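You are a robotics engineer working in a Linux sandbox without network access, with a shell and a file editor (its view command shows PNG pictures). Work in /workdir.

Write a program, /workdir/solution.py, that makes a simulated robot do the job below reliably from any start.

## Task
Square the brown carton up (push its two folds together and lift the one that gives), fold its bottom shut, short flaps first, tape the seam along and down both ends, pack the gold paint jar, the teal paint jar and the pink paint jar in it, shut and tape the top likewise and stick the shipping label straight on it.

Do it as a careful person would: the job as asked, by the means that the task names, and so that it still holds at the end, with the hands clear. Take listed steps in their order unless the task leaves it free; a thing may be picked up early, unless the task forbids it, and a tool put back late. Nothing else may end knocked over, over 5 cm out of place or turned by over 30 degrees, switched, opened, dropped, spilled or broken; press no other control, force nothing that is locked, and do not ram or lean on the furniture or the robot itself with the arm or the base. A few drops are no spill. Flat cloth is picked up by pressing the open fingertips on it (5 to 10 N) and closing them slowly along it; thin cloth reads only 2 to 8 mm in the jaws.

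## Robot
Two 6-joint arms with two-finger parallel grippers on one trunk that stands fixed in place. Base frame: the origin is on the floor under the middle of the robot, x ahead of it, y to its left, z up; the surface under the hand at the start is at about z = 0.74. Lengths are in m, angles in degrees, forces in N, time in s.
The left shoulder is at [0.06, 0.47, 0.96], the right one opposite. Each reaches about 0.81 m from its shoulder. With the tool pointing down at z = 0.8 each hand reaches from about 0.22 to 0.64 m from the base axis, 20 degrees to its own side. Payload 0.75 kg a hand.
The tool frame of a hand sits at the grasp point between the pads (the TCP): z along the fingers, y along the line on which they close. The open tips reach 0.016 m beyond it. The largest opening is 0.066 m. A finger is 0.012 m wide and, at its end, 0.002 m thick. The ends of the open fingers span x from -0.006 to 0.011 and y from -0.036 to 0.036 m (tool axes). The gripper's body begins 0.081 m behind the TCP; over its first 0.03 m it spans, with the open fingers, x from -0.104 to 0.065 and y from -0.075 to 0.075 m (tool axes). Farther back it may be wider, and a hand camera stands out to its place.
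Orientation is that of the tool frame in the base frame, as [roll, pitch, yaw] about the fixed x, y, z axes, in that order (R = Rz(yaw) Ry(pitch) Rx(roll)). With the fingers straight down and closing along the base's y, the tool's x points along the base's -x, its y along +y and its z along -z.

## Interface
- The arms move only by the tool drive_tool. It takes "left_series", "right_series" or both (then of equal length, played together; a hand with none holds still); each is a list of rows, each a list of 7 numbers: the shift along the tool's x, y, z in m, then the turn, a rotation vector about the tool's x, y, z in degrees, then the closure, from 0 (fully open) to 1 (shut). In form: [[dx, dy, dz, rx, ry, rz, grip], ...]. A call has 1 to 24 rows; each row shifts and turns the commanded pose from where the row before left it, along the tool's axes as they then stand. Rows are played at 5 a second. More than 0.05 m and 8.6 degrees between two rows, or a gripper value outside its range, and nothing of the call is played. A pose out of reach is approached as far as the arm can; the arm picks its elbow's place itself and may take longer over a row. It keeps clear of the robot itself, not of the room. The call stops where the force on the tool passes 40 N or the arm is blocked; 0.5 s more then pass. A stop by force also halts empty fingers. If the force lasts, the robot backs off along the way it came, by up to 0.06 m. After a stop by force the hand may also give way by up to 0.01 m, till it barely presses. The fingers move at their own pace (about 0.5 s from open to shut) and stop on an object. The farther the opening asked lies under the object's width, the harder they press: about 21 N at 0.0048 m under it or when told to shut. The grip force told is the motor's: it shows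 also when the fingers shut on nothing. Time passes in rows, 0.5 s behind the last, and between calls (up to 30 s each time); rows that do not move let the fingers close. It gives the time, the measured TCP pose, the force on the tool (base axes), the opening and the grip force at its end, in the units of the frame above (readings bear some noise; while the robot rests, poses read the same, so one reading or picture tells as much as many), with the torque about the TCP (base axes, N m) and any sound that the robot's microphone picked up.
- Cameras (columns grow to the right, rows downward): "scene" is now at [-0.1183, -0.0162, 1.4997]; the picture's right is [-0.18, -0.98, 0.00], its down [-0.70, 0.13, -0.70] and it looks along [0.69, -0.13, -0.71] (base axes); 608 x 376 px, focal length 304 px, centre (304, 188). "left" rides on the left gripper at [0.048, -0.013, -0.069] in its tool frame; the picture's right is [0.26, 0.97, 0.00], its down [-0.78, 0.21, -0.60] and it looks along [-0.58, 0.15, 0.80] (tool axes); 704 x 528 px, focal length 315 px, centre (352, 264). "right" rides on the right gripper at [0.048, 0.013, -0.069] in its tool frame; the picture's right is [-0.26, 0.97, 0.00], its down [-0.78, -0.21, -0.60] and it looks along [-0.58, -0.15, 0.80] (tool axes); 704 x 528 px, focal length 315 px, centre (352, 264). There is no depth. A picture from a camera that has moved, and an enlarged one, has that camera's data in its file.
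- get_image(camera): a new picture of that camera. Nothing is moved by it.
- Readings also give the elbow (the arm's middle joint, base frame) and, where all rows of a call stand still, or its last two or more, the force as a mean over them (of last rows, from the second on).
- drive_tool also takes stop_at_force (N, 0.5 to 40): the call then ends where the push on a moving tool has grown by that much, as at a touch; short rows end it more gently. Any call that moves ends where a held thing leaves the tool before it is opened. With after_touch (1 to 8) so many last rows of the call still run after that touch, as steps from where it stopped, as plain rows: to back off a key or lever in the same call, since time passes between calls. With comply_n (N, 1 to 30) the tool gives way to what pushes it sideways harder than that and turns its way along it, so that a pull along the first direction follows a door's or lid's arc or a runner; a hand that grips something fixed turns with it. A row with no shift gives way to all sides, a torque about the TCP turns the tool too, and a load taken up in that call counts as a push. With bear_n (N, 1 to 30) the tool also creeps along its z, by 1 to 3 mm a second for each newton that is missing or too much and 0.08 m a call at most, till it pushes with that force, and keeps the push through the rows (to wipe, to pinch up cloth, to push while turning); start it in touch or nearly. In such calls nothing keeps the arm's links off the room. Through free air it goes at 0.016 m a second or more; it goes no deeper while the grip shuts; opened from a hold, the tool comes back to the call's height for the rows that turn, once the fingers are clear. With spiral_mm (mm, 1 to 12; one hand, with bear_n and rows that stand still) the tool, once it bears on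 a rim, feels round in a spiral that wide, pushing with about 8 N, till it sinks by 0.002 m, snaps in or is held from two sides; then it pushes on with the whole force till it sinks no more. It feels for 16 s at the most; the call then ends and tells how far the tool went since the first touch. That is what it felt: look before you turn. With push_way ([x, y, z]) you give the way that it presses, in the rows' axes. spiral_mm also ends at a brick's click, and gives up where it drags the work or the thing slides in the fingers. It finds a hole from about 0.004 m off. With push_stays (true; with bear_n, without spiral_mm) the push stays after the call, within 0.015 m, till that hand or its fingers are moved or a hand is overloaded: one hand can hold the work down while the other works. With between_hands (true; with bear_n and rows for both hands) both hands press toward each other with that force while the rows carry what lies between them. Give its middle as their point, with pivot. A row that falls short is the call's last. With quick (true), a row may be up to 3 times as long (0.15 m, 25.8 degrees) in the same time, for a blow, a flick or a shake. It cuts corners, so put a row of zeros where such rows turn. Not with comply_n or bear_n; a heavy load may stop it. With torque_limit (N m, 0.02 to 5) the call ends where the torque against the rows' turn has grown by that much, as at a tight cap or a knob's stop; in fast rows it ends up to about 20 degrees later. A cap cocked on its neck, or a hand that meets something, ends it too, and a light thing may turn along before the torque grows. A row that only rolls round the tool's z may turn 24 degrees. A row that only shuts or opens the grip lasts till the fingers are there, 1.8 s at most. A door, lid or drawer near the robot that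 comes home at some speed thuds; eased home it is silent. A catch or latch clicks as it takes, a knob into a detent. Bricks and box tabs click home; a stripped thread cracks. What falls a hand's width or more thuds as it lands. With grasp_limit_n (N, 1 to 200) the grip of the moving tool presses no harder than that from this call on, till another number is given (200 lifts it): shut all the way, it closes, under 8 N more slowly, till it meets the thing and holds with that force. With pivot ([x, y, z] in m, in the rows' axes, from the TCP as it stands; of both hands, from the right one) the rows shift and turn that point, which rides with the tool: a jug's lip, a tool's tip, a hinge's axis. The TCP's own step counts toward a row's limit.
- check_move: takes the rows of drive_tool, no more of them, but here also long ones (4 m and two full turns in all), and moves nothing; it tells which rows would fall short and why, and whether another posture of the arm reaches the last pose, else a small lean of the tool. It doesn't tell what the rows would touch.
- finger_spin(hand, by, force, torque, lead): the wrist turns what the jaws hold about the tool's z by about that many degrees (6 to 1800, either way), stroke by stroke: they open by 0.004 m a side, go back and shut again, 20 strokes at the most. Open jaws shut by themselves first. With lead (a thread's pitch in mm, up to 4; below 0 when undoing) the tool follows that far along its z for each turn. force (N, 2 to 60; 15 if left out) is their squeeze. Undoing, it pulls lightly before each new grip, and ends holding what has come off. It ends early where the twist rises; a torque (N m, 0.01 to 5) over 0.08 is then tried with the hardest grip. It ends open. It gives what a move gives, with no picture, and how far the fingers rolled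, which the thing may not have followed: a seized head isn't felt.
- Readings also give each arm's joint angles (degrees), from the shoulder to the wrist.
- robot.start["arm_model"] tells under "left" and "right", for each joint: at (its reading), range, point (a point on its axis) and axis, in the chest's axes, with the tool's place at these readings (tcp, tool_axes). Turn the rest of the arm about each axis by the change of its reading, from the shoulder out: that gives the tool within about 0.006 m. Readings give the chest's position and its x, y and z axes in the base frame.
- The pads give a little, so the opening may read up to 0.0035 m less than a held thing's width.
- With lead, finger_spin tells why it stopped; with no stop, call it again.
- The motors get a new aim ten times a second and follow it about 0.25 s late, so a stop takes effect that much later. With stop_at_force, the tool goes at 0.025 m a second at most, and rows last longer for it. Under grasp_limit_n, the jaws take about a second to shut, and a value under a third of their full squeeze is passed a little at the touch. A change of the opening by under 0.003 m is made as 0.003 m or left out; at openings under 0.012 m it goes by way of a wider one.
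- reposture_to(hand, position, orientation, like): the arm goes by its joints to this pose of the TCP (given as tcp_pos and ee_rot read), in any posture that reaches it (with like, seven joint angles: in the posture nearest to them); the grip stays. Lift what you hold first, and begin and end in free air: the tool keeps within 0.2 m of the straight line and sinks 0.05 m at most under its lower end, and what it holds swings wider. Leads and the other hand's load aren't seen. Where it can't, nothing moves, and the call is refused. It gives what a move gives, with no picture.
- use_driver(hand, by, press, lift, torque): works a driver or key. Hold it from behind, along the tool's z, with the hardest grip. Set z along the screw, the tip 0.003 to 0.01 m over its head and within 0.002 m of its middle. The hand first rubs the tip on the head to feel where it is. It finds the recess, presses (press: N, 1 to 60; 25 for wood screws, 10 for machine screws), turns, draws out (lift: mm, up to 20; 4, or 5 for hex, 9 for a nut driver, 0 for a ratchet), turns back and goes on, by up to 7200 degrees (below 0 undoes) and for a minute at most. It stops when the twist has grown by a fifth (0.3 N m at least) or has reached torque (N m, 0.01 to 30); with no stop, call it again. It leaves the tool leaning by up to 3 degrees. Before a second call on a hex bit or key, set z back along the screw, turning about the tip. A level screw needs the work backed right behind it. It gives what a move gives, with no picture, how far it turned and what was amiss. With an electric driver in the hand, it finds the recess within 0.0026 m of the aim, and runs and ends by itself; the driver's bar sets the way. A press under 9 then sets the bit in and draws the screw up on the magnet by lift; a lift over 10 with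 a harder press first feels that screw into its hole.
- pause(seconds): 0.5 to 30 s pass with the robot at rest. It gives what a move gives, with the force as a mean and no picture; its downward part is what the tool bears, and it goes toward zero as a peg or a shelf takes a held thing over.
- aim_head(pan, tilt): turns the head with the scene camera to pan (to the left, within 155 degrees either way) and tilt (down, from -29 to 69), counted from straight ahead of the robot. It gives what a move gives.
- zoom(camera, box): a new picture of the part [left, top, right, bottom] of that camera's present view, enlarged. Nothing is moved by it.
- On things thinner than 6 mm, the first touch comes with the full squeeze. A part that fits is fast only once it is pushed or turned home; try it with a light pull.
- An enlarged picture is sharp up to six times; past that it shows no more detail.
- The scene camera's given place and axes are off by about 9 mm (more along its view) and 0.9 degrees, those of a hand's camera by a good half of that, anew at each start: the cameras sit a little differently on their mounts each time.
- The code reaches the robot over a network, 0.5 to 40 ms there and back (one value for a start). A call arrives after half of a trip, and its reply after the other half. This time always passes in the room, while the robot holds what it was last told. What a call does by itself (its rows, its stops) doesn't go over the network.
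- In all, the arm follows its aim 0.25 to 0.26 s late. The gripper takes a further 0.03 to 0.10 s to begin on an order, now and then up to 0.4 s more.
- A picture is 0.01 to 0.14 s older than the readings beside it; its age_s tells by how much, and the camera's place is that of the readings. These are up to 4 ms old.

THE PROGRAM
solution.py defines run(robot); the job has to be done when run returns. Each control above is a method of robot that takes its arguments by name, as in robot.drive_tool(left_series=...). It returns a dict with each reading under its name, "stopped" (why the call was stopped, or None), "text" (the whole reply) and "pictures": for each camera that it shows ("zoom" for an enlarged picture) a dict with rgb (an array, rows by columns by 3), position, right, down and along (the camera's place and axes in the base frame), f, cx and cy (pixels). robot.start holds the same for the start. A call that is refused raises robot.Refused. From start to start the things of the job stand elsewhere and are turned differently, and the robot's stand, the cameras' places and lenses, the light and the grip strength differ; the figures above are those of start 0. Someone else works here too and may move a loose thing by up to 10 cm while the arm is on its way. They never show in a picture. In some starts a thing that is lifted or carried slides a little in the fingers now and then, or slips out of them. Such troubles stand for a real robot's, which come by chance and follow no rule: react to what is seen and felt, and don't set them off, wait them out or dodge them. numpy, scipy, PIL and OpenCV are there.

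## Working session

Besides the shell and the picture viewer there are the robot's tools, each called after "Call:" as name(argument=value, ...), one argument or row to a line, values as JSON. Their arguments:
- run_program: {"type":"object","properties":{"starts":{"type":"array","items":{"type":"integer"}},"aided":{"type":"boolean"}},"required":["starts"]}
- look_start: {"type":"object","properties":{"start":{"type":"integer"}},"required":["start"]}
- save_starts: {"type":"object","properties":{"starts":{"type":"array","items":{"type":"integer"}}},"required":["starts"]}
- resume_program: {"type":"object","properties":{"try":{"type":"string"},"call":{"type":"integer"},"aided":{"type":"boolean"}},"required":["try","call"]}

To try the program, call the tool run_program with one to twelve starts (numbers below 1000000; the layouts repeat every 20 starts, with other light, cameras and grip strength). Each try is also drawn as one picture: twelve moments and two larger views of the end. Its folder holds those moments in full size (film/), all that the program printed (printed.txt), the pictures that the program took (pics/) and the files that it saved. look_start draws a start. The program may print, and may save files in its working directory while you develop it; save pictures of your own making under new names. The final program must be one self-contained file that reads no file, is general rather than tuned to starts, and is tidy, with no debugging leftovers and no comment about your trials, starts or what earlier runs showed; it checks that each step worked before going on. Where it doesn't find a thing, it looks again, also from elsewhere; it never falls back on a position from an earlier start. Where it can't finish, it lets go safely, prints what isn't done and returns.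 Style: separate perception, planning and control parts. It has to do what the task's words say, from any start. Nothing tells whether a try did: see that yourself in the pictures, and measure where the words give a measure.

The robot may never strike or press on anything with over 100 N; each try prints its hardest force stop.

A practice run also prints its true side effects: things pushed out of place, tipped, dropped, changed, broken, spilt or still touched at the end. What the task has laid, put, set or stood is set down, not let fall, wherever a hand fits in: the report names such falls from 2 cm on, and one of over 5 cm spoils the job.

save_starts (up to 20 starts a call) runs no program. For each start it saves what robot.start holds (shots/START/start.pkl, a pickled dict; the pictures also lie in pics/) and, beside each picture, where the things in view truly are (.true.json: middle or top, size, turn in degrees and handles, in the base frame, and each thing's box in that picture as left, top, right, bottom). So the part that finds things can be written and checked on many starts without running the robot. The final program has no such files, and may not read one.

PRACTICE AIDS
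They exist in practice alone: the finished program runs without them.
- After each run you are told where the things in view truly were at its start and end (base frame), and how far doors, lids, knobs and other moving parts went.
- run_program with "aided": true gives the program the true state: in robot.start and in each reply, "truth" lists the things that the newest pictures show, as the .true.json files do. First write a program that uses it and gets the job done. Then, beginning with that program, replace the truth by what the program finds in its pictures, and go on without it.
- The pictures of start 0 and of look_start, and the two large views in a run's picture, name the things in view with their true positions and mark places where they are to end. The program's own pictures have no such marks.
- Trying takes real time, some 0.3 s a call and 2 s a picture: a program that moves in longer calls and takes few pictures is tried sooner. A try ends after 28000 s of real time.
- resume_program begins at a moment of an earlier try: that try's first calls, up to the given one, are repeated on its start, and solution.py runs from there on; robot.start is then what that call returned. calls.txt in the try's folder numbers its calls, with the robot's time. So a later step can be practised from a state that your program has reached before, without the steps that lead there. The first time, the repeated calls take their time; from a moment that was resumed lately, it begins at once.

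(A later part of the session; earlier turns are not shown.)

```bash
cd /workdir; sed -n 330,600p src/f_job.py; cat src/z_dev.py; cat tools/l.sh tools/c.sh tools/b.sh
```

```text
        arms.settle(*HANDS)
        self.carton_stayed()
        inward = both(lambda hand: SIDE[hand] * first.pose.R[:, 0])
        arms.feel(0.04, together=True, **inward)
        gaps = both(lambda hand: (hugging((first, 0, 0))[hand][0].p - arms.want(hand).p) @ inward[hand])
        arms.move(**hugging((first, -0.004, 0)))
        self.carton = last
        arms.move(**hugging(*way, (last, -0.004, 0.008)), step=0.02, swing=7, between_hands=True, bear_n=12)
        arms.move(**hugging((last, 0.05, 0.008)), step=0.008)
        arms.move(**hugging((last, 0.06, 0.1)))
        arms.park()
        require(self.see_carton({"roll": UPSIDE_DOWN}).roll == LYING, "the carton does not lie on its side")

    # ----- shutting and taping ------------------------------------------------------------------------

    def fold_shorts(self):
        """Pushes both short flaps in, then breaks their creases by pinching each against its wall."""
        arms, carton = self.arms, self.see_carton()

        def pushing(*points):
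            return both(lambda hand: [push_short(carton, hand, *point) for point in points])

        def pinching(*points):
            return both(lambda hand: [astride(carton, hand, *point) if isinstance(point, tuple) else point for point in points])

        arms.approach(closure(PUSHING_GAP), **pushing((-15, 0.06), (115,)))
        arms.move(**pushing((-15, 0.04)))
        arms.settle(*HANDS)
        self.carton_stayed()
        arms.move(**pushing(*((angle,) for angle in (-15, 0, 15, 30, 45, 60, 75, 90, 103, 116, 90, 60)), (45, 0.03)), step=0.008)
        self.carton = carton.but(flaps=(60, 0))
        arms.move(**pinching((-0.02, 0.065), OPEN, (-0.01, 0.055)), step=0.015)
        arms.move(**pinching((-0.012, 0.01), (-0.016, -0.025), closure(0.04), (-0.008, -0.025), closure(0.025), (-0.004, -0.025),
                             SHUT, SHUT), step=0.008)
        pinched = all(0.004 < arms.opening(hand) < 0.011 for hand in HANDS)
        arms.move(**pinching(closure(0.03), (-0.01, -0.025), OPEN, (-0.016, -0.025), (-0.016, 0.09)), step=0.008)
        arms.park()
        self.carton = carton.but(flaps=SHORTS_IN)
        require(pinched, "a short flap was not pinched")

    def fold_longs(self, carton):
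        """Both hands fold the long flaps to a roof; the left one, its jaws astride the ridge, presses that flat and holds it."""
        arms, angles = self.arms, (-18, 0, 12, 24, 36, 48, 58)
        left = [push_long(carton, "left", angle + np.interp(angle, (0, 24), (0, 8))) for angle in angles]
        right = [push_long(carton, "right", angle) for angle in angles]
        arms.approach({"left": OPEN, "right": closure(HOLDING_GAP)}, left=[left[0].shifted(0.06 * UP), *left, on_seam(carton, 0, 0)],
                      right=[right[0].shifted(0.06 * UP), *right])
        arms.move(left=left[0].shifted(0.04 * UP), right=right[0].shifted(0.04 * UP))
        arms.settle(*HANDS)
        self.carton_stayed()
        arms.move(left=left, right=right, step=0.007)
        arms.move(left=[on_seam(carton, -0.004, 0.024), on_seam(carton, -0.002, 0.012)], step=0.006, swing=4)
        arms.move(right=right[-1] @ Pose((0, 0, -0.07)), step=0.012)
        arms.move(left=(on_seam(carton, 0, -0.014), closure(HOLDING_GAP)), step=0.006)
        arms.park("right")
        self.carton = carton.but(flaps=FLAPS_SHUT, skew=0.0)
        return self.see_carton()

    def hover_over_gun(self):
        """Gives the gun once it has stayed where it was seen. If someone has moved it, that is its place from then on."""
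        for _ in range(ATTEMPTS):
            before, gun = self.gun, self.see_gun()
            if before is not None and norm(gun.p - before.p) > 0.025:
                self.gun_home = gun
            down, rise, _ = gun_pickup(gun)
            self.arms.approach(OPEN, right=[down[0].shifted(0, 0, 0.04), *down, *rise])
            self.arms.move(right=down[0].toward(down[1], 0.15))
            self.arms.settle("right")
            if filled(self.eyes.close_up(gun.p, 0.25), "vivid", placed(gun, GUN_ROLL + GUN_RED)) > 0.7:
                return gun
            self.arms.park("right")
        raise Trouble("the tape gun does not stay in its place")

    def take_gun(self):
        arms = self.arms
        down, rise, spin = gun_pickup(self.hover_over_gun())
        self.gun = None
        arms.move(right=[down[1], SHUT, SHUT], step=0.015)
        arms.hold("right", "tape gun")
        arms.move(right=rise, step=0.015)
        arms.move(right=spin, step=0.025, swing=7)

    def return_gun(self):
        arms = self.arms
        down, rise, spin = gun_pickup(self.gun_home, askew=10)
        way = spin[::-1] + [rise[-1], down[1].shifted(0, 0, 0.07)]
        arms.glide(right=[posture_for("right", way + [down[1]])])
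        arms.move(right=way[1:], step=0.025, swing=7)
        arms.move(right=down[1].shifted(0, 0, 0.002), step=0.008)
        arms.move(right=[OPEN, OPEN, down[0], down[0].shifted(0, 0, 0.05)], step=0.015)
        arms.park("right")
        self.gun = self.gun_home
        self.see_gun()

    def tidy_gun(self):
        for _ in range(ATTEMPTS):
            off = self.gun_home.inverse() @ self.gun
            if norm(off @ (-0.14, 0.05, 0) - (-0.14, 0.05, 0)) < 0.035 and abs(off.yaw) < 24:
                return
            self.take_gun()
            self.return_gun()
        raise Trouble("the tape gun is not back in its place")

    def lay_tape(self, carton):
        """Rolls the tape up the far wall, along the seam and down the near wall. It rips audibly wherever it takes hold."""
        arms, grip, began = self.arms, SWUNG_GRIP, len(self.arms.sounds)

        def roll(*points, step=0.005):
            heard = len(arms.sounds)
            arms.move(right=[roller_at(carton, *point) @ grip for point in points], step=step, swing=3)
            return arms.sounds[heard:]

        def press(points, where):
            point = next((point for point in points if "rip" in roll(point)), None)
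            require(point is not None, f"the tape did not stick to the {where}")
            return point

        arms.glide(right=[posture_for("right", [roller_at(carton, *point) @ grip for point in TAPE_ROUTE])])
        roll((0.16, 0.04, -20), step=0.02)
        grip = self.see_grip()
        roll((0.16, 0.04, -25), (0.15, -0.018, -25), step=0.02)
        along, *_ = press([(u, -0.018, -25) for u in np.arange(0.118, 0.07, -0.007)], "far wall")
        for z in (-0.036, -0.01, 0.01):
            roll((along - 0.002, z, -25))
        roll((0.13, 0.012, -25), (0.13, 0.04, -20), (0.112, 0.045, -5), (0.1, 0.045, 8), step=0.01)
        grip = self.see_grip()
        roll((0.096, 0.03, 8), step=0.01)
        z = press([(0.096, z, 8) for z in np.arange(0.008, -0.025, -0.005)], "top")[1] - 0.004
        roll((0.096, z, 8), (0.045, z, 8))
        arms.move(left=[arms.want("left").shifted(0, 0, 0.03), SHUT, beside_seam(carton, -0.04, 0.08, 0.04),
                        beside_seam(carton, 0, 0.08, 0.025)], step=0.015)
        roll((-0.03, z, 8))
        arms.move(left=[beside_seam(carton, 0, 0.05, height) for height in (0.02, -0.01)], step=0.006)
        roll((-0.097, z, 8))
        roll((-0.1, 0.03, 8), (-0.12, 0.033, 25), (-0.138, 0.028, 50), (-0.137, 0.015, 68), step=0.008)
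        require("snap" not in arms.sounds[began:], "the tape tore off")
        grip = self.see_grip()
        roll((-0.137, 0.012, 68), (-0.127, -0.002, 68), step=0.008)
        along, z, *stance = press([(-0.105 + 0.01 * k, 0.002 + 0.0055 * k, 70 + 2 * k, 0.003 + 0.004 * k) for k in range(5)], "near wall")
        any("snap" in roll((along, z - down, *stance)) for down in (0.02, 0.032, 0.044))
        roll((-0.13, 0, 68), (-0.15, 0.04, 40), (-0.16, 0.06, 15), step=0.01)
        roll((-0.1, 0.1, 0), (0.06, 0.12, -10), step=0.02)
        arms.move(left=beside_seam(carton, 0, 0.06, 0.03))

    def shut_and_tape(self):
        carton = self.fold_longs(self.see_carton({"flaps": SHORTS_IN}, {"flaps": HALF_SHUT}))
        self.take_gun()
        self.lay_tape(carton)
        self.arms.park("left")
        self.return_gun()
        carton = self.see_carton({"flaps": HALF_SHUT})
        require(is_taped(self.eyes.close_up(carton.p, 0.18), carton), "the tape does not run along the seam and down the wall")
        if carton.is_tube:
            self.carton = lying_after(carton)

    # ----- the label ----------------------------------------------------------------------------------

    def take_label(self, label, tilt, azimuth):
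        """Feels for the feeder's top and front, then pinches the end that juts out. Gives what the arm's reading is off by."""
        arms, off = self.arms, np.zeros(3)

        def grip(**offsets):
            return label_grip(label.shifted(off), tilt, azimuth=azimuth, **offsets)

        arms.approach(SHUT, left=[grip(along=0.03, up=0.06), grip(), grip(along=-0.11, up=0.05)])
        arms.move(left=grip(along=0.03, up=0.025))
        arms.settle("left")
        arms.feel(0.055, left=-UP)
        off += UP * (arms.tip("left")[2] - FEEDER_TOP - 0.007)
        arms.move(left=[grip(along=0.03, up=0.015), grip(along=-0.045, up=0.015), closure(0.035), grip(along=-0.045)], step=0.015)
        arms.settle("left")
        arms.move(left=grip(along=0.004), step=0.008)
        arms.feel(0.045, left=label.R[:, 0])
        off += label.R[:, 0] * ((arms.pose("left").p - grip().p) @ label.R[:, 0] - 0.0195)
        arms.move(left=[grip(along=0.003), SHUT, SHUT], step=0.008)
        arms.move(left=[grip(along=-back, up=up) for back, up in
                        ((0, 0.008), (0.01, 0.015), (0.03, 0.02), (0.06, 0.03), (0.11, 0.05))], step=0.005)
        arms.move(left=grip(along=-0.11, up=0.11))
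        return off

    def stick_label(self):
        """The left hand lays the label on, far end first; the right one tacks that end and then presses the rest down."""
        arms, carton, label = self.arms, self.see_carton(), self.see_label()
        tilt, azimuth = plan_label(Room(self.furniture + [carton.shape.reshape(-1, 3)], self.table_edge), label)
        off = self.take_label(label, tilt, azimuth)
        now = self.glimpse_carton()
        place = label_place(now if norm(now.p - carton.p) > 0.012 else carton)
        held = place @ Pose(off @ label.R)

        def grips(*points):
            return [label_grip(held, 20 - 80 * up, along, up, azimuth=azimuth) for along, up in points]

        arms.glide(left=[posture_for("left", grips((0.018, 0.1), (0, 0)))])
        arms.move(left=grips((0.017, 0.07)), step=0.01)
        arms.settle("left")
        pinch = place @ Pose((LABEL_PINCH + 0.017, 0, 0.07))
        held = pinch @ seen(find_hanging_label(self.eyes.close_up(place.p, 0.14), pinch), "label in the hand").inverse() @ held
        arms.move(left=grips((0.017, 0.07), (0.015, 0.05), (0.011, 0.04), (0.007, 0.028), (0.004, 0.015), (0.003, 0.008)), step=0.005)
        arms.approach(SHUT, right=[on_label(place, 0.035, 0, 0.05)])
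        arms.move(right=on_label(place, 0.035, 0, 0.015))
        arms.move(right=on_label(place, 0.035, 0, -0.007), step=0.005)
        arms.move(left=[closure(0.012), *grips((-0.012, 0.01), (-0.04, 0.014))], step=0.005)
        arms.move(left=grips((-0.08, 0.05)))
        arms.park("left")
        for spot in ((0, 0), (-0.04, 0.02), (-0.04, -0.018), (0.04, -0.018), (0.04, 0.02)):
            arms.move(right=[arms.want("right").shifted(0, 0, 0.02), *(on_label(place, *spot, z) for z in (0.014, -0.007))], step=0.008)
        arms.move(right=arms.want("right").shifted(0, 0, 0.04))
        arms.park("right")
        stuck = find_label(self.eyes.close_up(place.p, 0.14), place.p[2], (place.yaw,), place.p)
        require(stuck is not None and abs(wrap(stuck.yaw - place.yaw, 180)) < 10, "the label is not straight on the carton")

    # ----- the whole ----------------------------------------------------------------------------------

    def let_go(self):
        """Puts back a jar or the tape gun, leaves anything else where it is, and parks the arms."""
        arms = self.arms
        arms.relax()
        if arms.holds("right") == "tape gun":
            arms.move(right=arms.want("right").shifted(unit(arms.want("right").p - self.carton.p) * 0.03 + 0.08 * UP), step=0.015)
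        if arms.holds("left") == "jar":
            height = max(arms.want("left").p[2], self.jar_home.p[2] + 0.19)
            arms.move(left=[Pose((*pose.p[:2], height), pose.R) for pose in (arms.want("left"), self.jar_home)])
            self.set_jar_down(self.jar_home)
        free = [hand for hand in HANDS if arms.holds(hand) != "tape gun" and hand not in arms.parked()]
        if free:
            arms.move(**{hand: [closure(min(FULL_OPENING, arms.opening(hand) + 0.008))] * 2 for hand in free})
            with suppress(Trouble):
                arms.move(**{hand: arms.want(hand) @ Pose((0, 0, -0.04)) for hand in free}, step=0.012)
            arms.park(*free)
        if arms.holds("right"):
            self.return_gun()

    def succeeds(self, name, step, *arguments):
        try:
            step(*arguments)
            return True
        except (Trouble, self.arms.robot.Refused) as trouble:
            print(f"Trying to {name}: {trouble}.")
            return False

    def attempt(self, *step):
        for _ in range(ATTEMPTS):
            if self.succeeds(*step):
                return True
            if not any(self.succeeds("let go", self.let_go) for _ in range(ATTEMPTS)):
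                break
        return False


def run(robot):
    job = Job(robot)
    steps = job.steps()
    while steps and job.attempt(*steps[0]):
        del steps[0]
    print("Not done: " + ", ".join(name for name, *_ in steps) + "." if steps else "The carton is packed, taped and labelled.")

# ---------------- development harness (not part of the final program) ----------------
import pickle, os, sys, time, traceback, dataclasses
np.set_printoptions(precision=4, suppress=True, linewidth=250)
_LOG = open('log.txt', 'w')
def log(*a): print(*a, file=_LOG, flush=True)
def mm(v): return '[' + ' '.join(str(int(round(x * 1000))) for x in np.ravel(v)) + ']'
def ii(v): return '[' + ' '.join(str(int(round(x))) for x in np.ravel(v)) + ']'
def true_carton(T, top=False):
    """pose in the program's convention, skew, flap angles"""
    T = {n[13:]: t for n, t in T.items() if n.startswith('brown carton') and 'inside' not in n}
    if len(T) < 4: return None
    th = [t['now'] if n != 'back wall' else 180 - t['now'] for n, t in T.items() if n.endswith('wall')]; th = th[0] if th else 90
    s = .15 * vec(-cos(th), sin(th), 0); n = vec(sin(th), cos(th), 0); h = .00175
    mid = {'front': -s / 2 - (0, h, 0), 'back': s / 2 + (0, h, 0), 'left': vec(.11, 0, 0) + h * n, 'right': vec(-.11, 0, 0) - h * n}; a = []; b = []
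    for name, t in T.items():
        w = name.split()
        if not w: a.append(mid['front']); b.append(t['centre'])
        elif w[-1] == 'wall': a.append(mid[w[0]]); b.append(t['centre'])
        elif w[-1] == 'flap': a.append(mid[w[0]] + vec(0, 0, (.048 if w[0] in ('front', 'back') else .044) * (1 if w[1] == 'top' else -1))); b.append(t['pivot'])
    a, b = np.array(a), np.array(b); R = Rotation.align_vectors(b - b.mean(0), a - a.mean(0))[0].as_matrix()
    K = Pose(b.mean(0) - R @ a.mean(0), R @ np.diag((-1, -1, 1) if top else (-1, 1, -1)))
    return K, (th - 90 if top else 90 - th), {''.join(w[0] for w in n.split()): t['now'] for n, t in T.items() if n.endswith('flap')}
def heading_roll(K):
    heading = atan(K.R[1, 0], K.R[0, 0]) + 90; z = rz(-heading) @ K.R[:, 2]
    return wrap(heading), wrap(atan(z[0], z[2]) + 90) - 90, np.degrees(np.arcsin(K.R[2, 0]))
class Spy:
    def __init__(s, robot):
        s._r = robot; s.start = robot.start; s.Refused = robot.Refused; s.n = 0; s.T = {}; s.fresh = {}; s.job = None; s.hist = {}; s.cT = {}; s.upd(robot.start); s.last = ''
    def upd(s, r):
        if r.get('truth'): s.fresh = {t['name']: t for t in r['truth']}; s.T.update(s.fresh); s.hist[s.n] = s.fresh
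        if true_carton(s.fresh): s.cT = s.fresh
    def top(s): return not s.job.carton.is_tube
    def carton(s):
        t = true_carton(s.fresh, s.top())
        if not t: return ''
        K, skew, fl = t
        return f"C{mm(K.p)} hrt{ii(heading_roll(K))} sk{skew:.0f} " + ' '.join(f'{k}={v:.0f}' for k, v in sorted(fl.items()) if abs(v) > 2.5)
    def where(s):
        f = sys._getframe(2); out = []
        while f:
            if isinstance(f.f_locals.get('self'), Job) and f.f_code.co_name not in ('attempt', 'succeeds', '<lambda>', '<genexpr>'): out.append(f'{f.f_code.co_name}:{f.f_lineno}')
            f = f.f_back
        return out[0] if out else ''
    def __getattr__(s, name):
        def f(**kw):
            try: r = getattr(s._r, name)(**kw)
            except s.Refused as e: s.n += 1; log(f'#{s.n} !! REFUSED', name, e); raise
            s.n += 1; s.upd(r); line = f"#{s.n} {s.where()}"
            if name == 'drive_tool':
                for h in HANDS:
                    if h + '_series' in kw:
                        p = np.array(r[h + '_tcp_pos']); w = s.job.arms.want(h); R = Rotation.from_euler('xyz', r[h + '_ee_rot'], degrees=True).as_matrix(); rot = turn_of(R @ w.R.T)
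                        line += f" |{h[0]} p{mm(p)} e{mm(p - w.p)}" + (f" r{ii(rot)}" if norm(rot) > 2.5 else '') + f" F{ii(r[h + '_ft_force'])} w{r[h + '_width'] * 1000:.1f}"
                c = s.carton()
                log(line, '|| ' + c if c != s.last else '', s.extra()); s.last = c
            elif name in ('zoom', 'get_image'): log(line, name, kw.get('camera'))
            extra = [l for l in r['text'].split('\n') if 'heard' in l or 'out of reach' in l or 'would meet' in l]
            if r.get('stopped') or extra: log(f'#{s.n} !!', r.get('stopped') or '', ' '.join(extra)[:260])
            return r
        return f
    def roller(s):
        g = s.fresh.get('red tape gun')
        if not g or g['centre'][2] < .8 or not g.get('handles'): return None
        Gm = s.job.arms.pose('right') @ SWUNG_GRIP.inverse(); I = Gm.inverse(); a, b = I @ g['centre'], I @ g['handles'][0]; e = a - b
        R = ry(atan(-e[2], e[0])) @ rz(atan(e[1], norm(e[::2])) - 10); return Gm @ Pose((a + b) / 2 - R @ (-.188, .042, 0), R)
    def extra(s):
        G = s.roller() if s.job.arms.opening('right') > .015 and s.where().startswith(('roll', 'lay_tape')) else None
        if G:
            G = s.job.carton.rim.inverse() @ G if not (t := true_carton(s.fresh, s.top())) else (t[0] @ Pose((0, 0, .048))).inverse() @ G; n = G.R[:, 0]
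            return f"roller{mm(G.p)} lean{atan(n[0], -n[2]):.0f} side{atan(n[1], norm(n[::2])):.0f}"
        if 'label' in s.where() and (t := s.fresh.get('shipping label')):
            K = true_carton(s.cT, True); rel = K and norm((K[0].inverse() @ t['centre'])[:2]) < .15
            return f"label{mm(K[0].inverse() @ t['centre']) + 'rel' if rel else mm(t['centre'])} yaw{wrap(t['yaw'] + 90 - (K[0].yaw if rel else 0), 180):.0f} tilt{t['tilt']} z{mm(t['foot_top_z'])}"
        if 'jar' in s.where() and (t := true_carton(s.fresh, s.top())) and s.top():
            return ' '.join(f"{c}{mm(t[0].inverse() @ j['centre'])}t{j['tilt']}" for c in JARS if (j := s.fresh.get(c + ' paint jar')) and norm((t[0].inverse() @ j['centre'])[:2]) < .12)
        return ''
def encode(o):
    if isinstance(o, Pose): return ('@Pose', o.p, o.R)
    if isinstance(o, Carton): return ('@Carton', dataclasses.astuple(o))
    if isinstance(o, (View, Arm, Arms, Eyes)): return ('@' + type(o).__name__, encode({k: v for k, v in vars(o).items() if k not in ('robot', 'reading', 'hsv')}))
    if isinstance(o, dict): return {k: encode(v) for k, v in o.items()}
    if isinstance(o, list): return [encode(v) for v in o]
    return o
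def decode(o):
    if isinstance(o, tuple) and o and isinstance(o[0], str) and o[0][0] == '@':
        if o[0] == '@Pose': return Pose(*o[1:])
        if o[0] == '@Carton': return Carton(*o[1])
        x = object.__new__(globals()[o[0][1:]]); vars(x).update(decode(o[1])); vars(x).pop('hsv', 0); return x
    if isinstance(o, dict): return {k: decode(v) for k, v in o.items()}
    if isinstance(o, list): return [decode(v) for v in o]
    return o
def spied(name, after):
    old = getattr(Job, name)
    def new(job, *a, **k):
        r = old(job, *a, **k); after(job, job.arms.robot, r, *a); return r
    setattr(Job, name, new)
def _carton(job, spy, r, *a):
    t = true_carton(spy.cT, spy.top()); c = job.carton
    log('>> saw carton', mm((c.x, c.y)), f'h{c.heading:.1f} roll{c.roll:.0f} sk{c.skew:.1f} fl{c.flaps[1]}', *(('ERR', mm(c.p - t[0].p), f'h{wrap(c.heading - heading_roll(t[0])[0]):.1f} sk{c.skew - t[1]:.1f}') if t else ()))
def _jar(job, spy, r, colour):
    t = spy.fresh.get(colour + ' paint jar'); log('>> saw', colour, mm(r[:2]), *(('ERR', mm((r - t['centre'])[:2]), 'tilt', t['tilt']) if t else ()))
def _gun(job, spy, r):
    t = spy.fresh.get('red tape gun'); G = t and Pose(t['centre'], rz(t['yaw'])) @ Pose((.1415, -.0505, 0))
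    log('>> saw gun', mm(r.p[:2]), f'{r.yaw:.0f}', *(('ERR at grip', mm(G.inverse() @ (r @ TAKING_GRIP.p) - TAKING_GRIP.p), f'{r.yaw - G.yaw:.1f}') if t else ()))
def _label(job, spy, r):
    t = spy.fresh.get('shipping label'); log('>> saw label', mm(r.p[:2]), f'{r.yaw:.0f}', *(('ERR', mm(r.p - t['centre']), f"{wrap(r.yaw - t['yaw'] - 90, 180):.1f}") if t else ()))
def _grip(job, spy, r):
    G = job.arms.pose('right') @ r.inverse(); t = spy.roller(); I = job.carton.rim.inverse()
    log('>> saw grip', mm(r.p), f'pitch{atan(r.R[0, 2], -r.R[2, 2]):.0f} roller', mm(I @ G.p), *(('ERR', mm(I @ G.p - I @ t.p)) if t else ()), f"grip{job.arms.reading['right_gripper_force']}")
    _GRIPS.append(dict(view=encode(job.eyes.zoomed), tool=encode(job.arms.pose('right')), true=encode(t), carton=encode(job.carton))); pickle.dump(_GRIPS, open('grips.pkl', 'wb'))
_GRIPS = []; _close_up = Eyes.close_up
def _cu(eyes, *a): Eyes.zoomed = _close_up(eyes, *a); return Eyes.zoomed
Eyes.close_up = _cu
for _n, _f in (('see_grip', _grip), ('see_carton', _carton), ('see_jar', _jar), ('see_gun', _gun), ('see_label', _label)): spied(_n, _f)
def _logged(name):
    old = globals()[name]
    def new(*a, **k):
        r = old(*a, **k); log('>>', name, f'{mm(r.p)} {r.yaw:.0f}' if isinstance(r, Pose) else r); return r
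    globals()[name] = new
for _n in ('find_hanging_label', 'find_label', 'is_taped', 'lies_in', 'find_leaflet', 'table_grey', 'find_table_edge'): _logged(_n)
_filled = filled
def filled(view, name, shape):
    r = _filled(view, name, shape)
    if sys._getframe(1).f_code.co_name in ('hover_over_gun', 'stick_label'): log('>> filled', name, f'{r:.2f}')
    return r
_SEEN = []; _SPY = []; _find_carton = find_carton
def find_carton(view, guess, *a):
    r = _find_carton(view, guess, *a)
    if _SPY: _SEEN.append(dict(view=encode(view), guess=encode(guess), others=encode(list(a)), found=encode(r), T=_SPY[0].cT, n=_SPY[0].n))
    return r
def _plan(name):
    old = globals()[name]
    def new(*a, **k):
        t = time.time(); r = old(*a, **k)
        f = lambda x: f'C{mm((x.x, x.y))}h{x.heading:.0f}' if isinstance(x, Carton) else np.round(x, 3).tolist() if isinstance(x, (float, np.ndarray)) else x
        log('>>', name, *map(f, r if isinstance(r, tuple) else [r]), f'strain {_STRAIN[0]:.2f} ({time.time() - t:.0f}s)'); return r
    globals()[name] = new
_STRAIN = [0]; _easiest = easiest
def easiest(strain, *a):
    x = _easiest(strain, *a); _STRAIN[0] = strain(x); return x
for _n in [n for n in globals() if n.startswith('plan_')]: _plan(_n)
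def run(robot):
    spy = Spy(robot); job = spy.job = Job(spy); first = 0; t0 = time.time(); _SPY[:] = [spy]
    if RESUME:
        d = pickle.load(open(RESUME, 'rb')); vars(job).update(decode(d['job'])); spy.n = d['n']; first = d['index']; spy.T = {**d['T'], **spy.T}; spy.cT = spy.cT or d['T']
        job.arms.robot = job.eyes.robot = spy; job.arms.reading = robot.start
    steps = job.steps(); vars(job).setdefault('jar_home', None); [vars(a).setdefault('parked', True) for a in job.arms.arms.values()]; vars(job.eyes).setdefault('hand_greys', dict(left=128., right=128.))
    global print
    print = lambda *a, **k: __builtins__['print'](*a, **k) if k else (log('>> SAYS', *a), sys.stdout.write(' '.join(map(str, a)) + '\n'))
    try:
        for index in range(first, min(len(steps), STOP + 1) + 1):
            pickle.dump(dict(job=encode(vars(job)), n=spy.n, index=index, T=spy.T), open(f'st_{index}.pkl', 'wb'))
            if index == min(len(steps), STOP + 1): log(f'=== {index} END (after call {spy.n}, t={job.arms.reading["time_s"]}, real {time.time() - t0:.0f})'); break
            log(f'=== {index} {steps[index][0]} (after call {spy.n}, t={job.arms.reading["time_s"]}, real {time.time() - t0:.0f})')
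            if not job.attempt(*steps[index]): log('=== GAVE UP'); break
    except Exception: log('=== CRASH', traceback.format_exc()); sys.stdout.write(traceback.format_exc()[-600:])
    pickle.dump(spy.hist, open('truth.pkl', 'wb')); pickle.dump(_SEEN, open('seen.pkl', 'wb'))
    if BLIND_END: robot.aim_head(pan=0, tilt=-29); robot.get_image(camera='scene')
#!/bin/bash
# l.sh run [step regexp] [grep] : condensed log; run = NNN or NNN_startS
cd /workdir; R=runs/$1; [ -d $R ] || R=$(ls -d runs/$1* | head -1)
awk -v s="^=== (${2:-[0-9]+}) " '/^===/{on=($0~s)||/END|GAVE|CRASH/} on' $R/log.txt | grep -vE "zoom|get_image" | grep -E "${3:-.}" | sed -E 's/ +$//; s/ +/ /g; s/ w(66.[01]|65.[58]|0.0)//g' | cut -c1-${W:-230}
#!/bin/bash
# c.sh run stepregex [grep] : log with runs of feel-steps and travel collapsed
W=${W:-200} /workdir/tools/l.sh "$1" "$2" "$3" | grep -vE "let_go|p\[-?[0-9]+ -?[0-9]+ 1[12][0-9]{2}\].*(\|\| *)?$" | sed -E 's/ [a-z_]+:([0-9]+)/ :\1/' | awk '{k=$2; if(k==p&&k~/^:/){h=$0;n++} else {if(n)print h; n=0; print}; p=k} END{if(n)print h}'
#!/bin/bash
# b.sh STOP [RESUME run-dir index] : development build ; b.sh final : the clean program
cd /workdir
for f in a_geom b_things c_percept d_plan e_control f_job; do cat src/$f.py; [ $f != f_job ] && echo && echo; done > solution.py
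if [ "$1" != final ]; then
  R=None; [ -n "$2" ] && D=runs/$2 && { [ -d $D ] || D=$(ls -d runs/$2* | head -1); } && R="'/workdir/$D/st_$3.pkl'" && grep "^=== $3 " $D/log.txt
  echo "STOP, RESUME, BLIND_END = ${1:-99}, $R, ${BLIND:-True}; ATTEMPTS = ${ATT:-3}" >> solution.py; cat src/z_dev.py >> solution.py; [ -f dev/patch.py ] && cat dev/patch.py >> solution.py
fi
python3 -m py_compile solution.py
```

```bash
cd /workdir; for s in 30 31 32 33 35 36 37 38 39 40 41 42; do echo "--- $s"; grep -E "SAYS|GAVE|END|CRASH" runs/103_start$s/log.txt | cut -c1-160; done; tools/c.sh 103_start36 8 | cut -c1-220 | tail -60
```

```text
--- 30
>> SAYS Trying to move the teal jar aside: the jar was moved.
>> SAYS Trying to square the carton: the carton is not square.
>> SAYS Trying to pack the teal jar: the jar is not in the carton.
>> SAYS Trying to pack the teal jar: the teal jar is not to be seen.
=== GAVE UP
--- 31
>> SAYS Trying to tip the carton on its side: a hand met something.
=== 19 END (after call 591, t=1154.6, real 1944)
--- 32
>> SAYS Trying to shut and tape the top: the tape tore off.
=== 19 END (after call 635, t=1284.9, real 2165)
--- 33
>> SAYS Trying to shut and tape the top: the tape tore off.
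>> SAYS Trying to shut and tape the top: the tape tore off.
=== GAVE UP
--- 35
>> SAYS Trying to move the teal jar aside: the jar is not in the hand.
>> SAYS Trying to open the carton: a hand met something.
>> SAYS Trying to open the carton: a hand met something.
=== GAVE UP
--- 36
>> SAYS Trying to shut and tape the bottom: the tape tore off.
>> SAYS Trying to shut and tape the bottom: the carton is not to be seen.
=== GAVE UP
--- 37
>> SAYS Trying to square the carton: the carton is not square.
>> SAYS Trying to square the carton: the carton is not square.
=== GAVE UP
--- 38
>> SAYS Trying to move the gold jar aside: the jar was moved.
>> SAYS Trying to shut and tape the bottom: the carton is not to be seen.
>> SAYS Trying to shut and tape the bottom: the carton was moved.
=== GAVE UP
--- 39
>> SAYS Trying to move the gold jar aside: the jar was moved.
>> SAYS Trying to move the gold jar aside: the jar is not in the hand.
=== GAVE UP
--- 40
>> SAYS Trying to shut and tape the bottom: the tape did not stick to the top.
>> SAYS Trying to tip the carton on its side: the carton does not lie on its side.
>> SAYS Trying to tip the carton on its side: the carton does not lie on its side.
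=== GAVE UP
--- 41
>> SAYS Trying to shut and tape the bottom: a hand met something.
>> SAYS Trying to shut and tape the bottom: a hand could not reach its place.
=== GAVE UP
--- 42
>> SAYS Trying to tip the carton on its side: the carton does not lie on its side.
>> SAYS Trying to tip the carton on its side: the carton does not lie on its side.
=== GAVE UP
=== 8 shut and tape the bottom (after call 202, t=356.2, real 552)
>> saw carton [369 -75] h54.1 roll0 sk4.9 fl0 ERR [2 -1 -1] h0.5 sk2.1
#206 :1835 |l p[376 14 1053] e[-1 -2 1] F[-8 8 -2] w65.7 |r p[307 -138 1053] e[1 0 0] F[1 1 4] w48.0 || C[367 -74 864] hrt[54 0 0] sk3 lbf=113 rbf=113
#207 :1837 |l p[375 15 1032] e[-2 -1 1] F[2 -2 5] w65.7 |r p[306 -139 1032] e[0 0 0] F[1 0 5] w48.0
#210 :1840 |l p[350 -33 972] e[11 4 12] F[6 1 11] |r p[345 -90 970] e[2 -2 2] F[-8 -12 3] w48.2 || C[370 -75 864] hrt[53 0 0] sk3 bbf=56 fbf=55 lbf=110 rbf=110
#211 :1841 |l p[333 -47 960] e[5 -2 22] r[-2 -1 0] F[3 -3 18] w65.7 || C[360 -82 864] hrt[50 0 0] sk-2 bbf=54 fbf=69 ftf=5 lbf=102 rbf=100
#212 :1842 |r p[337 -134 1020] e[0 0 0] F[5 5 -1] w48.0 || C[360 -82 864] hrt[50 0 0] sk-1 bbf=56 fbf=70 ftf=5 lbf=102 rbf=100
#213 :1843 |l p[333 -48 936] e[3 -5 25] r[-2 -2 0] F[1 -5 23] w46.8 || C[357 -84 864] hrt[49 0 0] sk-2 bbf=91 fbf=91 ftf=4 lbf=102 rbf=100
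#214 :1844 |r p[402 -683 1333] e[0 2 2] F[0 0 -7] w48.0
>> saw carton [358 -84] h50.0 roll0 sk0.0 fl90 ERR [1 0 -1] h0.7 sk2.4
>> saw gun [598 -606] -3
#220 :1855 |r p[417 -556 1015] e[0 1 1] F[2 -1 6] w65.9 || C[357 -84 864] hrt[49 0 0] sk-2 bbf=91 fbf=91 ftf=4 lbf=102
#221 :1855 |r p[406 -565 871] e[0 -1 3] F[2 -1 2] w65.9
#222 :1856 |r p[406 -564 819] e[1 0 0] F[2 0 2] w65.9
>> filled vivid 0.98
#225 :1867 |r p[406 -564 764] e[1 1 1] F[-6 2 7] w21.8
#226 :1869 |r p[402 -563 869] e[-3 1 -6] F[-1 1 -12] w21.7
#227 :1870 |r p[406 -565 1074] e[1 -1 -3] F[13 -2 1] w21.7 || C[358 -84 864] hrt[49 0 0] sk-2 bbf=91 fbf=91 ftf=4 lbf=102
#228 :1870 |r p[406 -565 1074] e[1 -1 -3] F[12 -3 2] w21.7
>> saw grip [-192 36 -9] pitch52 roller [164 5 46] ERR [0 2 -3] grip29.2
#233 :1910 |r p[567 -249 1044] e[1 -3 -8] F[19 3 -1] w21.7 roller[153 -2 -23] lean-26 side-1
#234 :1911 |r p[546 -232 1044] e[4 -5 -8] F[20 3 -2] w21.7 roller[128 -2 -24] lean-25 side-1
#235 :1911 |r p[541 -230 1045] e[5 -8 -7] F[20 0 0] w21.8 roller[127 -1 -28] lean-23 side-0
#235 !! heard: rip
#236 :1913 |r p[540 -228 1028] e[5 -8 -6] F[12 -1 0] w21.8 roller[127 -2 -45] lean-23 side-1
#237 :1913 |r p[539 -228 1051] e[4 -8 -9] F[2 -2 -12] w21.8 roller[127 -7 -24] lean-22 side-2
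#237 !! heard: rip
#238 :1913 |r p[539 -228 1070] e[4 -8 -10] F[2 -2 -12] w21.8 roller[127 -7 -5] lean-22 side-2
>> saw grip [-197 36 -10] pitch52 roller [98 -2 34] ERR [0 4 -6] grip29.4
#244 !! heard: snap, rip
#245 !! heard: rip
#246 :1919 |l p[415 -13 946] e[-1 1 -1] F[-16 12 -3] || C[358 -83 864] hrt[49 0 0] sk-2 bbf=91 fbf=90 lbf=102 rbf=100 roller[46 -7 13] lean7 side-1
#247 !! heard: rip, rip
#248 :1922 |l p[396 -41 929] e[0 -5 17] F[9 -8 15] || C[358 -82 864] hrt[50 0 0] sk-2 bbf=91 fbf=90 lbf=102 rbf=100 roller[-29 -4 13] lean7 side-1
#249 !! heard: rip, rip
#251 :1924 |r p[132 103 1022] e[2 -17 -11] F[2 -13 -5] w21.7 roller[-129 -26 -2] lean66 side-3
>> SAYS Trying to shut and tape the bottom: the tape tore off.
#256 !! heard: snap
#259 :1876 |r p[433 -530 1076] e[1 0 -2] F[14 -1 2] w21.7 || C[423 561 1206] hrt[137 -5 -2] sk-2 bbf=90 fbf=90 lbf=102 rbf=99
#260 :1876 |r p[406 -566 1076] e[2 -2 -1] F[12 -4 2] w21.7 || C[422 561 1206] hrt[137 -5 -2] sk-2 bbf=90 fbf=90 lbf=102 rbf=99
#261 :1877 |r p[404 -565 889] e[-1 0 -3] F[2 -1 1] w21.7 || C[423 561 1206] hrt[138 -5 -3] sk-2 bbf=90 fbf=90 lbf=102 rbf=99
#262 :1877 |r p[403 -566 830] e[-1 -1 -3] F[0 -1 -1] w21.7 || C[423 561 1205] hrt[138 -5 -3] sk-2 bbf=90 fbf=90 lbf=102 rbf=99
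#263 :1878 |r p[405 -566 764] e[1 -1 -1] F[-8 3 9] w21.7 || C[423 562 1205] hrt[138 -5 -3] sk-2 bbf=90 fbf=90 lbf=102 rbf=99
#264 :1879 |r p[405 -564 877] e[1 1 -1] F[0 3 -6] w65.9
#265 :1880 |r p[376 -738 1320] e[2 -2 -1] F[-5 5 -10] w65.9 || C[423 561 1204] hrt[138 -5 -3] sk-2 bbf=90 fbf=90 lbf=102 rbf=99
>> saw gun [596 -628] -7
#277 !! heard: thud, thud
>> SAYS Trying to shut and tape the bottom: the carton is not to be seen.
=== GAVE UP
```

```bash
cd /workdir; awk '/^#238 /,/^#260 /' runs/103_start36/log.txt | cut -c1-230; echo; echo 38; awk '/^=== 8/,0' runs/103_start38/log.txt | grep -vE "zoom|get_image" | awk '/saw grip/{n++} n>=2' | cut -c1-230 | head -40
```

```text
#238 lay_tape:1913 |r p[539 -228 1070] e[4 -8 -10] F[2 -2 -12] w21.8  roller[127 -7 -5] lean-22 side-2
#239 lay_tape:1914 |r p[449 -147 1145] e[2 0 -7] F[13 9 4] w21.7  roller[100 -5 39] lean7 side-2
#241 see_grip:1549 zoom scene
>> saw grip [-197 36 -10] pitch52 roller [98 -2 34] ERR [0 4 -6] grip29.4
#242 lay_tape:1916 |r p[445 -143 1135] e[1 1 -6] F[12 8 4] w21.7 || C[358 -84 864] hrt[49 0 0] sk-2 bbf=91 fbf=91 lbf=102 rbf=100 roller[95 -2 29] lean7 side-1
#243 lay_tape:1917 |r p[443 -145 1120] e[-1 -1 1] F[9 8 6] w21.7  roller[94 -3 13] lean7 side-1
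#244 lay_tape:1917 |r p[442 -145 1120] e[-2 -2 6] F[10 7 8] w21.7  roller[95 -4 13] lean7 side-1
#244 !!  heard: snap, rip
#245 lay_tape:1918 |r p[405 -115 1120] e[0 -4 10] F[6 4 5] w21.7  roller[48 -4 13] lean8 side-0
#245 !!  heard: rip
#246 lay_tape:1919 |l p[415 -13 946] e[-1 1 -1] F[-16 12 -3] w0.0 || C[358 -83 864] hrt[49 0 0] sk-2 bbf=91 fbf=90 lbf=102 rbf=100 roller[46 -7 13] lean7 side-1
#247 lay_tape:1921 |r p[349 -65 1120] e[2 -2 10] F[0 -2 7] w21.7  roller[-30 -5 13] lean7 side-1
#247 !!  heard: rip, rip
#248 lay_tape:1922 |l p[396 -41 929] e[0 -5 17] F[9 -8 15] w0.0 || C[358 -82 864] hrt[50 0 0] sk-2 bbf=91 fbf=90 lbf=102 rbf=100 roller[-29 -4 13] lean7 side-1
#249 lay_tape:1923 |r p[299 -23 1120] e[3 -3 10] F[-1 -11 -1] w21.7 || C[358 -82 864] hrt[49 0 0] sk-2 bbf=91 fbf=90 lbf=102 rbf=100 roller[-96 -7 13] lean7 side-1
#249 !!  heard: rip, rip
#250 lay_tape:1924 |r p[178 75 1100] e[-3 -1 -6] F[3 -23 -12] w21.7 || C[358 -83 864] hrt[49 0 0] sk-2 bbf=91 fbf=90 lbf=102 rbf=100 roller[-138 -23 19] lean41 side-4
#251 lay_tape:1924 |r p[132 103 1022] e[2 -17 -11] F[2 -13 -5] w21.7  roller[-129 -26 -2] lean66 side-3
>> SAYS Trying to shut and tape the bottom: the tape tore off.
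#252 let_go:2006 |l p[396 -41 930] e[0 0 -1] F[16 -14 -1] w0.0 |r p[130 102 1014] e[-2 -1 -9] F[-2 10 -2] w21.7 || C[357 -83 864] hrt[49 0 0] sk-2 bbf=91 fbf=90 lbf=102 rbf=100 
#253 let_go:2008 |r p[120 77 1098] e[9 -43 -20] F[-3 17 -5] w21.7 || C[357 -82 864] hrt[50 0 0] sk-2 bbf=91 fbf=90 lbf=102 rbf=100 
#254 let_go:2015 |l p[395 -42 934] e[-2 -1 3] F[9 -9 -1] w8.1 || C[358 -81 865] hrt[49 0 0] sk-2 bbf=91 fbf=90 lbf=102 rbf=100 
#255 let_go:2017 |l p[407 -14 956] e[-1 0 -2] F[14 -15 -2] w8.1 || C[367 -46 884] hrt[49 -5 -8] sk-2 bbf=91 fbf=90 lbf=102 rbf=100 
#256 let_go:2018 |l p[400 578 1274] e[0 0 -1] F[7 5 8] w8.1 || C[438 548 1203] hrt[133 -7 0] sk-2 bbf=90 fbf=90 lbf=102 rbf=99 
#256 !!  heard: snap
#257 let_go:2018 |l p[382 589 1278] e[0 -1 -1] F[5 6 8] w8.1 || C[423 562 1207] hrt[137 -6 0] sk-2 bbf=90 fbf=90 lbf=102 rbf=99 
#259 return_gun:1876 |r p[433 -530 1076] e[1 0 -2] F[14 -1 2] w21.7 || C[423 561 1206] hrt[137 -5 -2] sk-2 bbf=90 fbf=90 lbf=102 rbf=99 
#260 return_gun:1876 |r p[406 -566 1076] e[2 -2 -1] F[12 -4 2] w21.7 || C[422 561 1206] hrt[137 -5 -2] sk-2 bbf=90 fbf=90 lbf=102 rbf=99 

38
>> saw grip [-204 35 -8] pitch53 roller [99 -3 27] ERR [6 4 -12] grip24.1
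#216 lay_tape:1916 |r p[463 -141 1139] e[3 -1 -9] F[15 10 5] w21.7 || C[378 -89 864] hrt[55 0 0] sk2 bbf=91 fbf=90 ftf=3 lbf=102 rbf=102 roller[85 -9 32] lean5 side-2
#217 lay_tape:1917 |r p[462 -141 1120] e[1 0 -5] F[14 10 4] w21.7  roller[83 -9 14] lean5 side-1
#218 lay_tape:1917 |r p[461 -142 1120] e[0 -1 -1] F[12 9 6] w21.7  roller[84 -9 14] lean5 side-1
#219 lay_tape:1917 |r p[461 -142 1120] e[0 -1 4] F[13 8 9] w21.7  roller[84 -8 14] lean5 side-1
#219 !!  heard: rip
#220 lay_tape:1918 |r p[419 -116 1121] e[1 -3 9] F[11 8 10] w21.7  roller[35 -12 13] lean5 side-1
#220 !!  heard: rip, rip
#221 lay_tape:1919 |l p[420 -14 947] e[1 0 -1] F[-15 12 -2] w0.0 || C[378 -88 864] hrt[55 0 0] sk2 bbf=91 btf=3 fbf=90 ftf=3 lbf=102 rbf=102 roller[33 -14 13] lean5 side-1
#222 lay_tape:1921 |r p[358 -75 1122] e[2 -3 10] F[8 7 6] w21.7 || C[378 -89 864] hrt[55 0 0] sk2 bbf=91 fbf=90 ftf=3 lbf=102 rbf=102 roller[-42 -17 14] lean4 side-2
#222 !!  heard: rip, rip
#223 lay_tape:1922 |l p[404 -42 928] e[1 -3 16] F[8 -4 14] w0.0 || C[377 -89 864] hrt[55 0 0] sk2 bbf=91 fbf=90 ftf=4 lbf=102 rbf=102 roller[-43 -16 14] lean4 side-2
#224 lay_tape:1923 |r p[299 -33 1116] e[0 1 4] F[-2 -3 -3] w22.0 || C[377 -91 864] hrt[55 0 0] sk2 bbf=91 fbf=90 ftf=5 lbf=102 rbf=102 roller[-119 -16 6] lean3 side-2
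#224 !!  heard: rip, rip
#225 lay_tape:1924 |r p[183 43 1110] e[0 1 -7] F[2 -17 -11] w21.7 || C[377 -91 864] hrt[55 0 0] sk2 bbf=91 fbf=90 ftf=4 lbf=102 rbf=102 roller[-148 -31 12] lean34 side-4
#226 lay_tape:1924 |r p[114 88 1027] e[0 0 -8] F[6 -22 -6] w21.7  roller[-147 -30 -9] lean64 side-3
>> saw grip [-202 35 -12] pitch44 roller [-143 -37 11] ERR [-1 -19 19] grip24.0
#229 lay_tape:1927 |r p[124 85 1005] e[-1 0 -12] F[-5 20 -6] w21.7 || C[377 -90 864] hrt[55 0 0] sk2 bbf=91 fbf=90 lbf=102 rbf=102 roller[-138 2 -36] lean62 side5
#230 lay_tape:1928 |r p[134 78 1004] e[-8 2 -11] F[-8 20 -6] w22.0  roller[-127 6 -39] lean61 side6
#231 lay_tape:1928 |r p[140 79 1005] e[-10 2 -9] r[2 2 1] F[-5 3 -2] w23.1  roller[-126 10 -45] lean59 side6
#231 !!  heard: rip
#232 lay_tape:1929 |r p[140 80 986] e[-10 3 -7] r[2 2 1] F[-5 2 1] w23.1  roller[-125 10 -62] lean60 side5
#233 lay_tape:1929 |r p[140 79 977] e[-10 3 -5] r[2 2 0] F[-7 7 1] w23.1  roller[-127 11 -73] lean59 side6
#234 lay_tape:1929 |r p[140 78 965] e[-10 2 -5] r[2 2 0] F[-7 7 1] w23.4 || C[378 -90 864] hrt[55 0 0] sk2 bbf=91 fbf=90 lbf=102 rbf=102 roller[-126 8 -85] lean59 side5
#235 lay_tape:1930 |r p[199 37 1145] e[-1 2 -9] F[0 18 3] w23.1  roller[-194 -2 29] lean15 side3
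#235 !!  heard: snap
#236 lay_tape:1930 |r p[227 20 1164] e[0 2 -11] F[0 15 2] w22.7  roller[-200 4 50] lean5 side4
#237 lay_tape:1931 |r p[488 -153 1216] e[3 -1 -8] F[-17 -7 -17] w22.0  roller[41 19 130] lean-16 side6
#238 lay_tape:1932 |l p[407 -30 949] e[-1 1 -3] F[-1 0 -8] w0.0 || C[383 -69 880] hrt[55 -8 -4] sk2 bbf=91 fbf=90 lbf=102 rbf=102 roller[37 26 116] lean-13 side-2
#239 shut_and_tape:1938 |l p[422 581 1268] e[0 0 -3] F[8 6 8] w0.0 || C[460 565 1199] hrt[138 -11 3] sk2 bbf=91 fbf=90 lbf=102 rbf=102 
#240 shut_and_tape:1938 |l p[386 611 1278] e[1 2 -2] F[7 6 8] w0.0 || C[426 601 1209] hrt[146 -10 4] sk2 bbf=91 fbf=90 lbf=102 rbf=102 
#242 return_gun:1876 |r p[474 -501 1073] e[2 -1 -5] F[16 0 2] w22.0 || C[427 599 1206] hrt[147 -9 2] sk2 bbf=91 fbf=90 lbf=102 rbf=102 
#243 return_gun:1877 |r p[471 -500 881] e[0 0 -4] F[2 0 2] w22.0 || C[427 599 1206] hrt[147 -9 1] sk2 bbf=91 fbf=90 lbf=102 rbf=102 
#244 return_gun:1877 |r p[470 -500 830] e[-1 0 -3] F[1 -2 -1] w21.7  
#245 return_gun:1878 |r p[473 -500 765] e[1 0 0] F[-8 0 5] w21.7  
#246 return_gun:1879 |r p[472 -500 877] e[0 0 -1] F[-1 0 -7] w65.5 || C[427 599 1205] hrt[147 -9 1] sk2 bbf=90 fbf=90 lbf=102 rbf=102 
#247 return_gun:1880 |r p[379 -732 1320] e[2 1 -2] F[1 0 -6] w65.5 || C[427 598 1205] hrt[147 -9 0] sk2 bbf=90 fbf=90 lbf=102 rbf=102 
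>> saw gun [671 -540] 2
#259 find:1518 |l p[280 254 1121] e[-1 4 1] F[1 0 7] w66.1 ||  
#259 !!  heard: thud, thud
```

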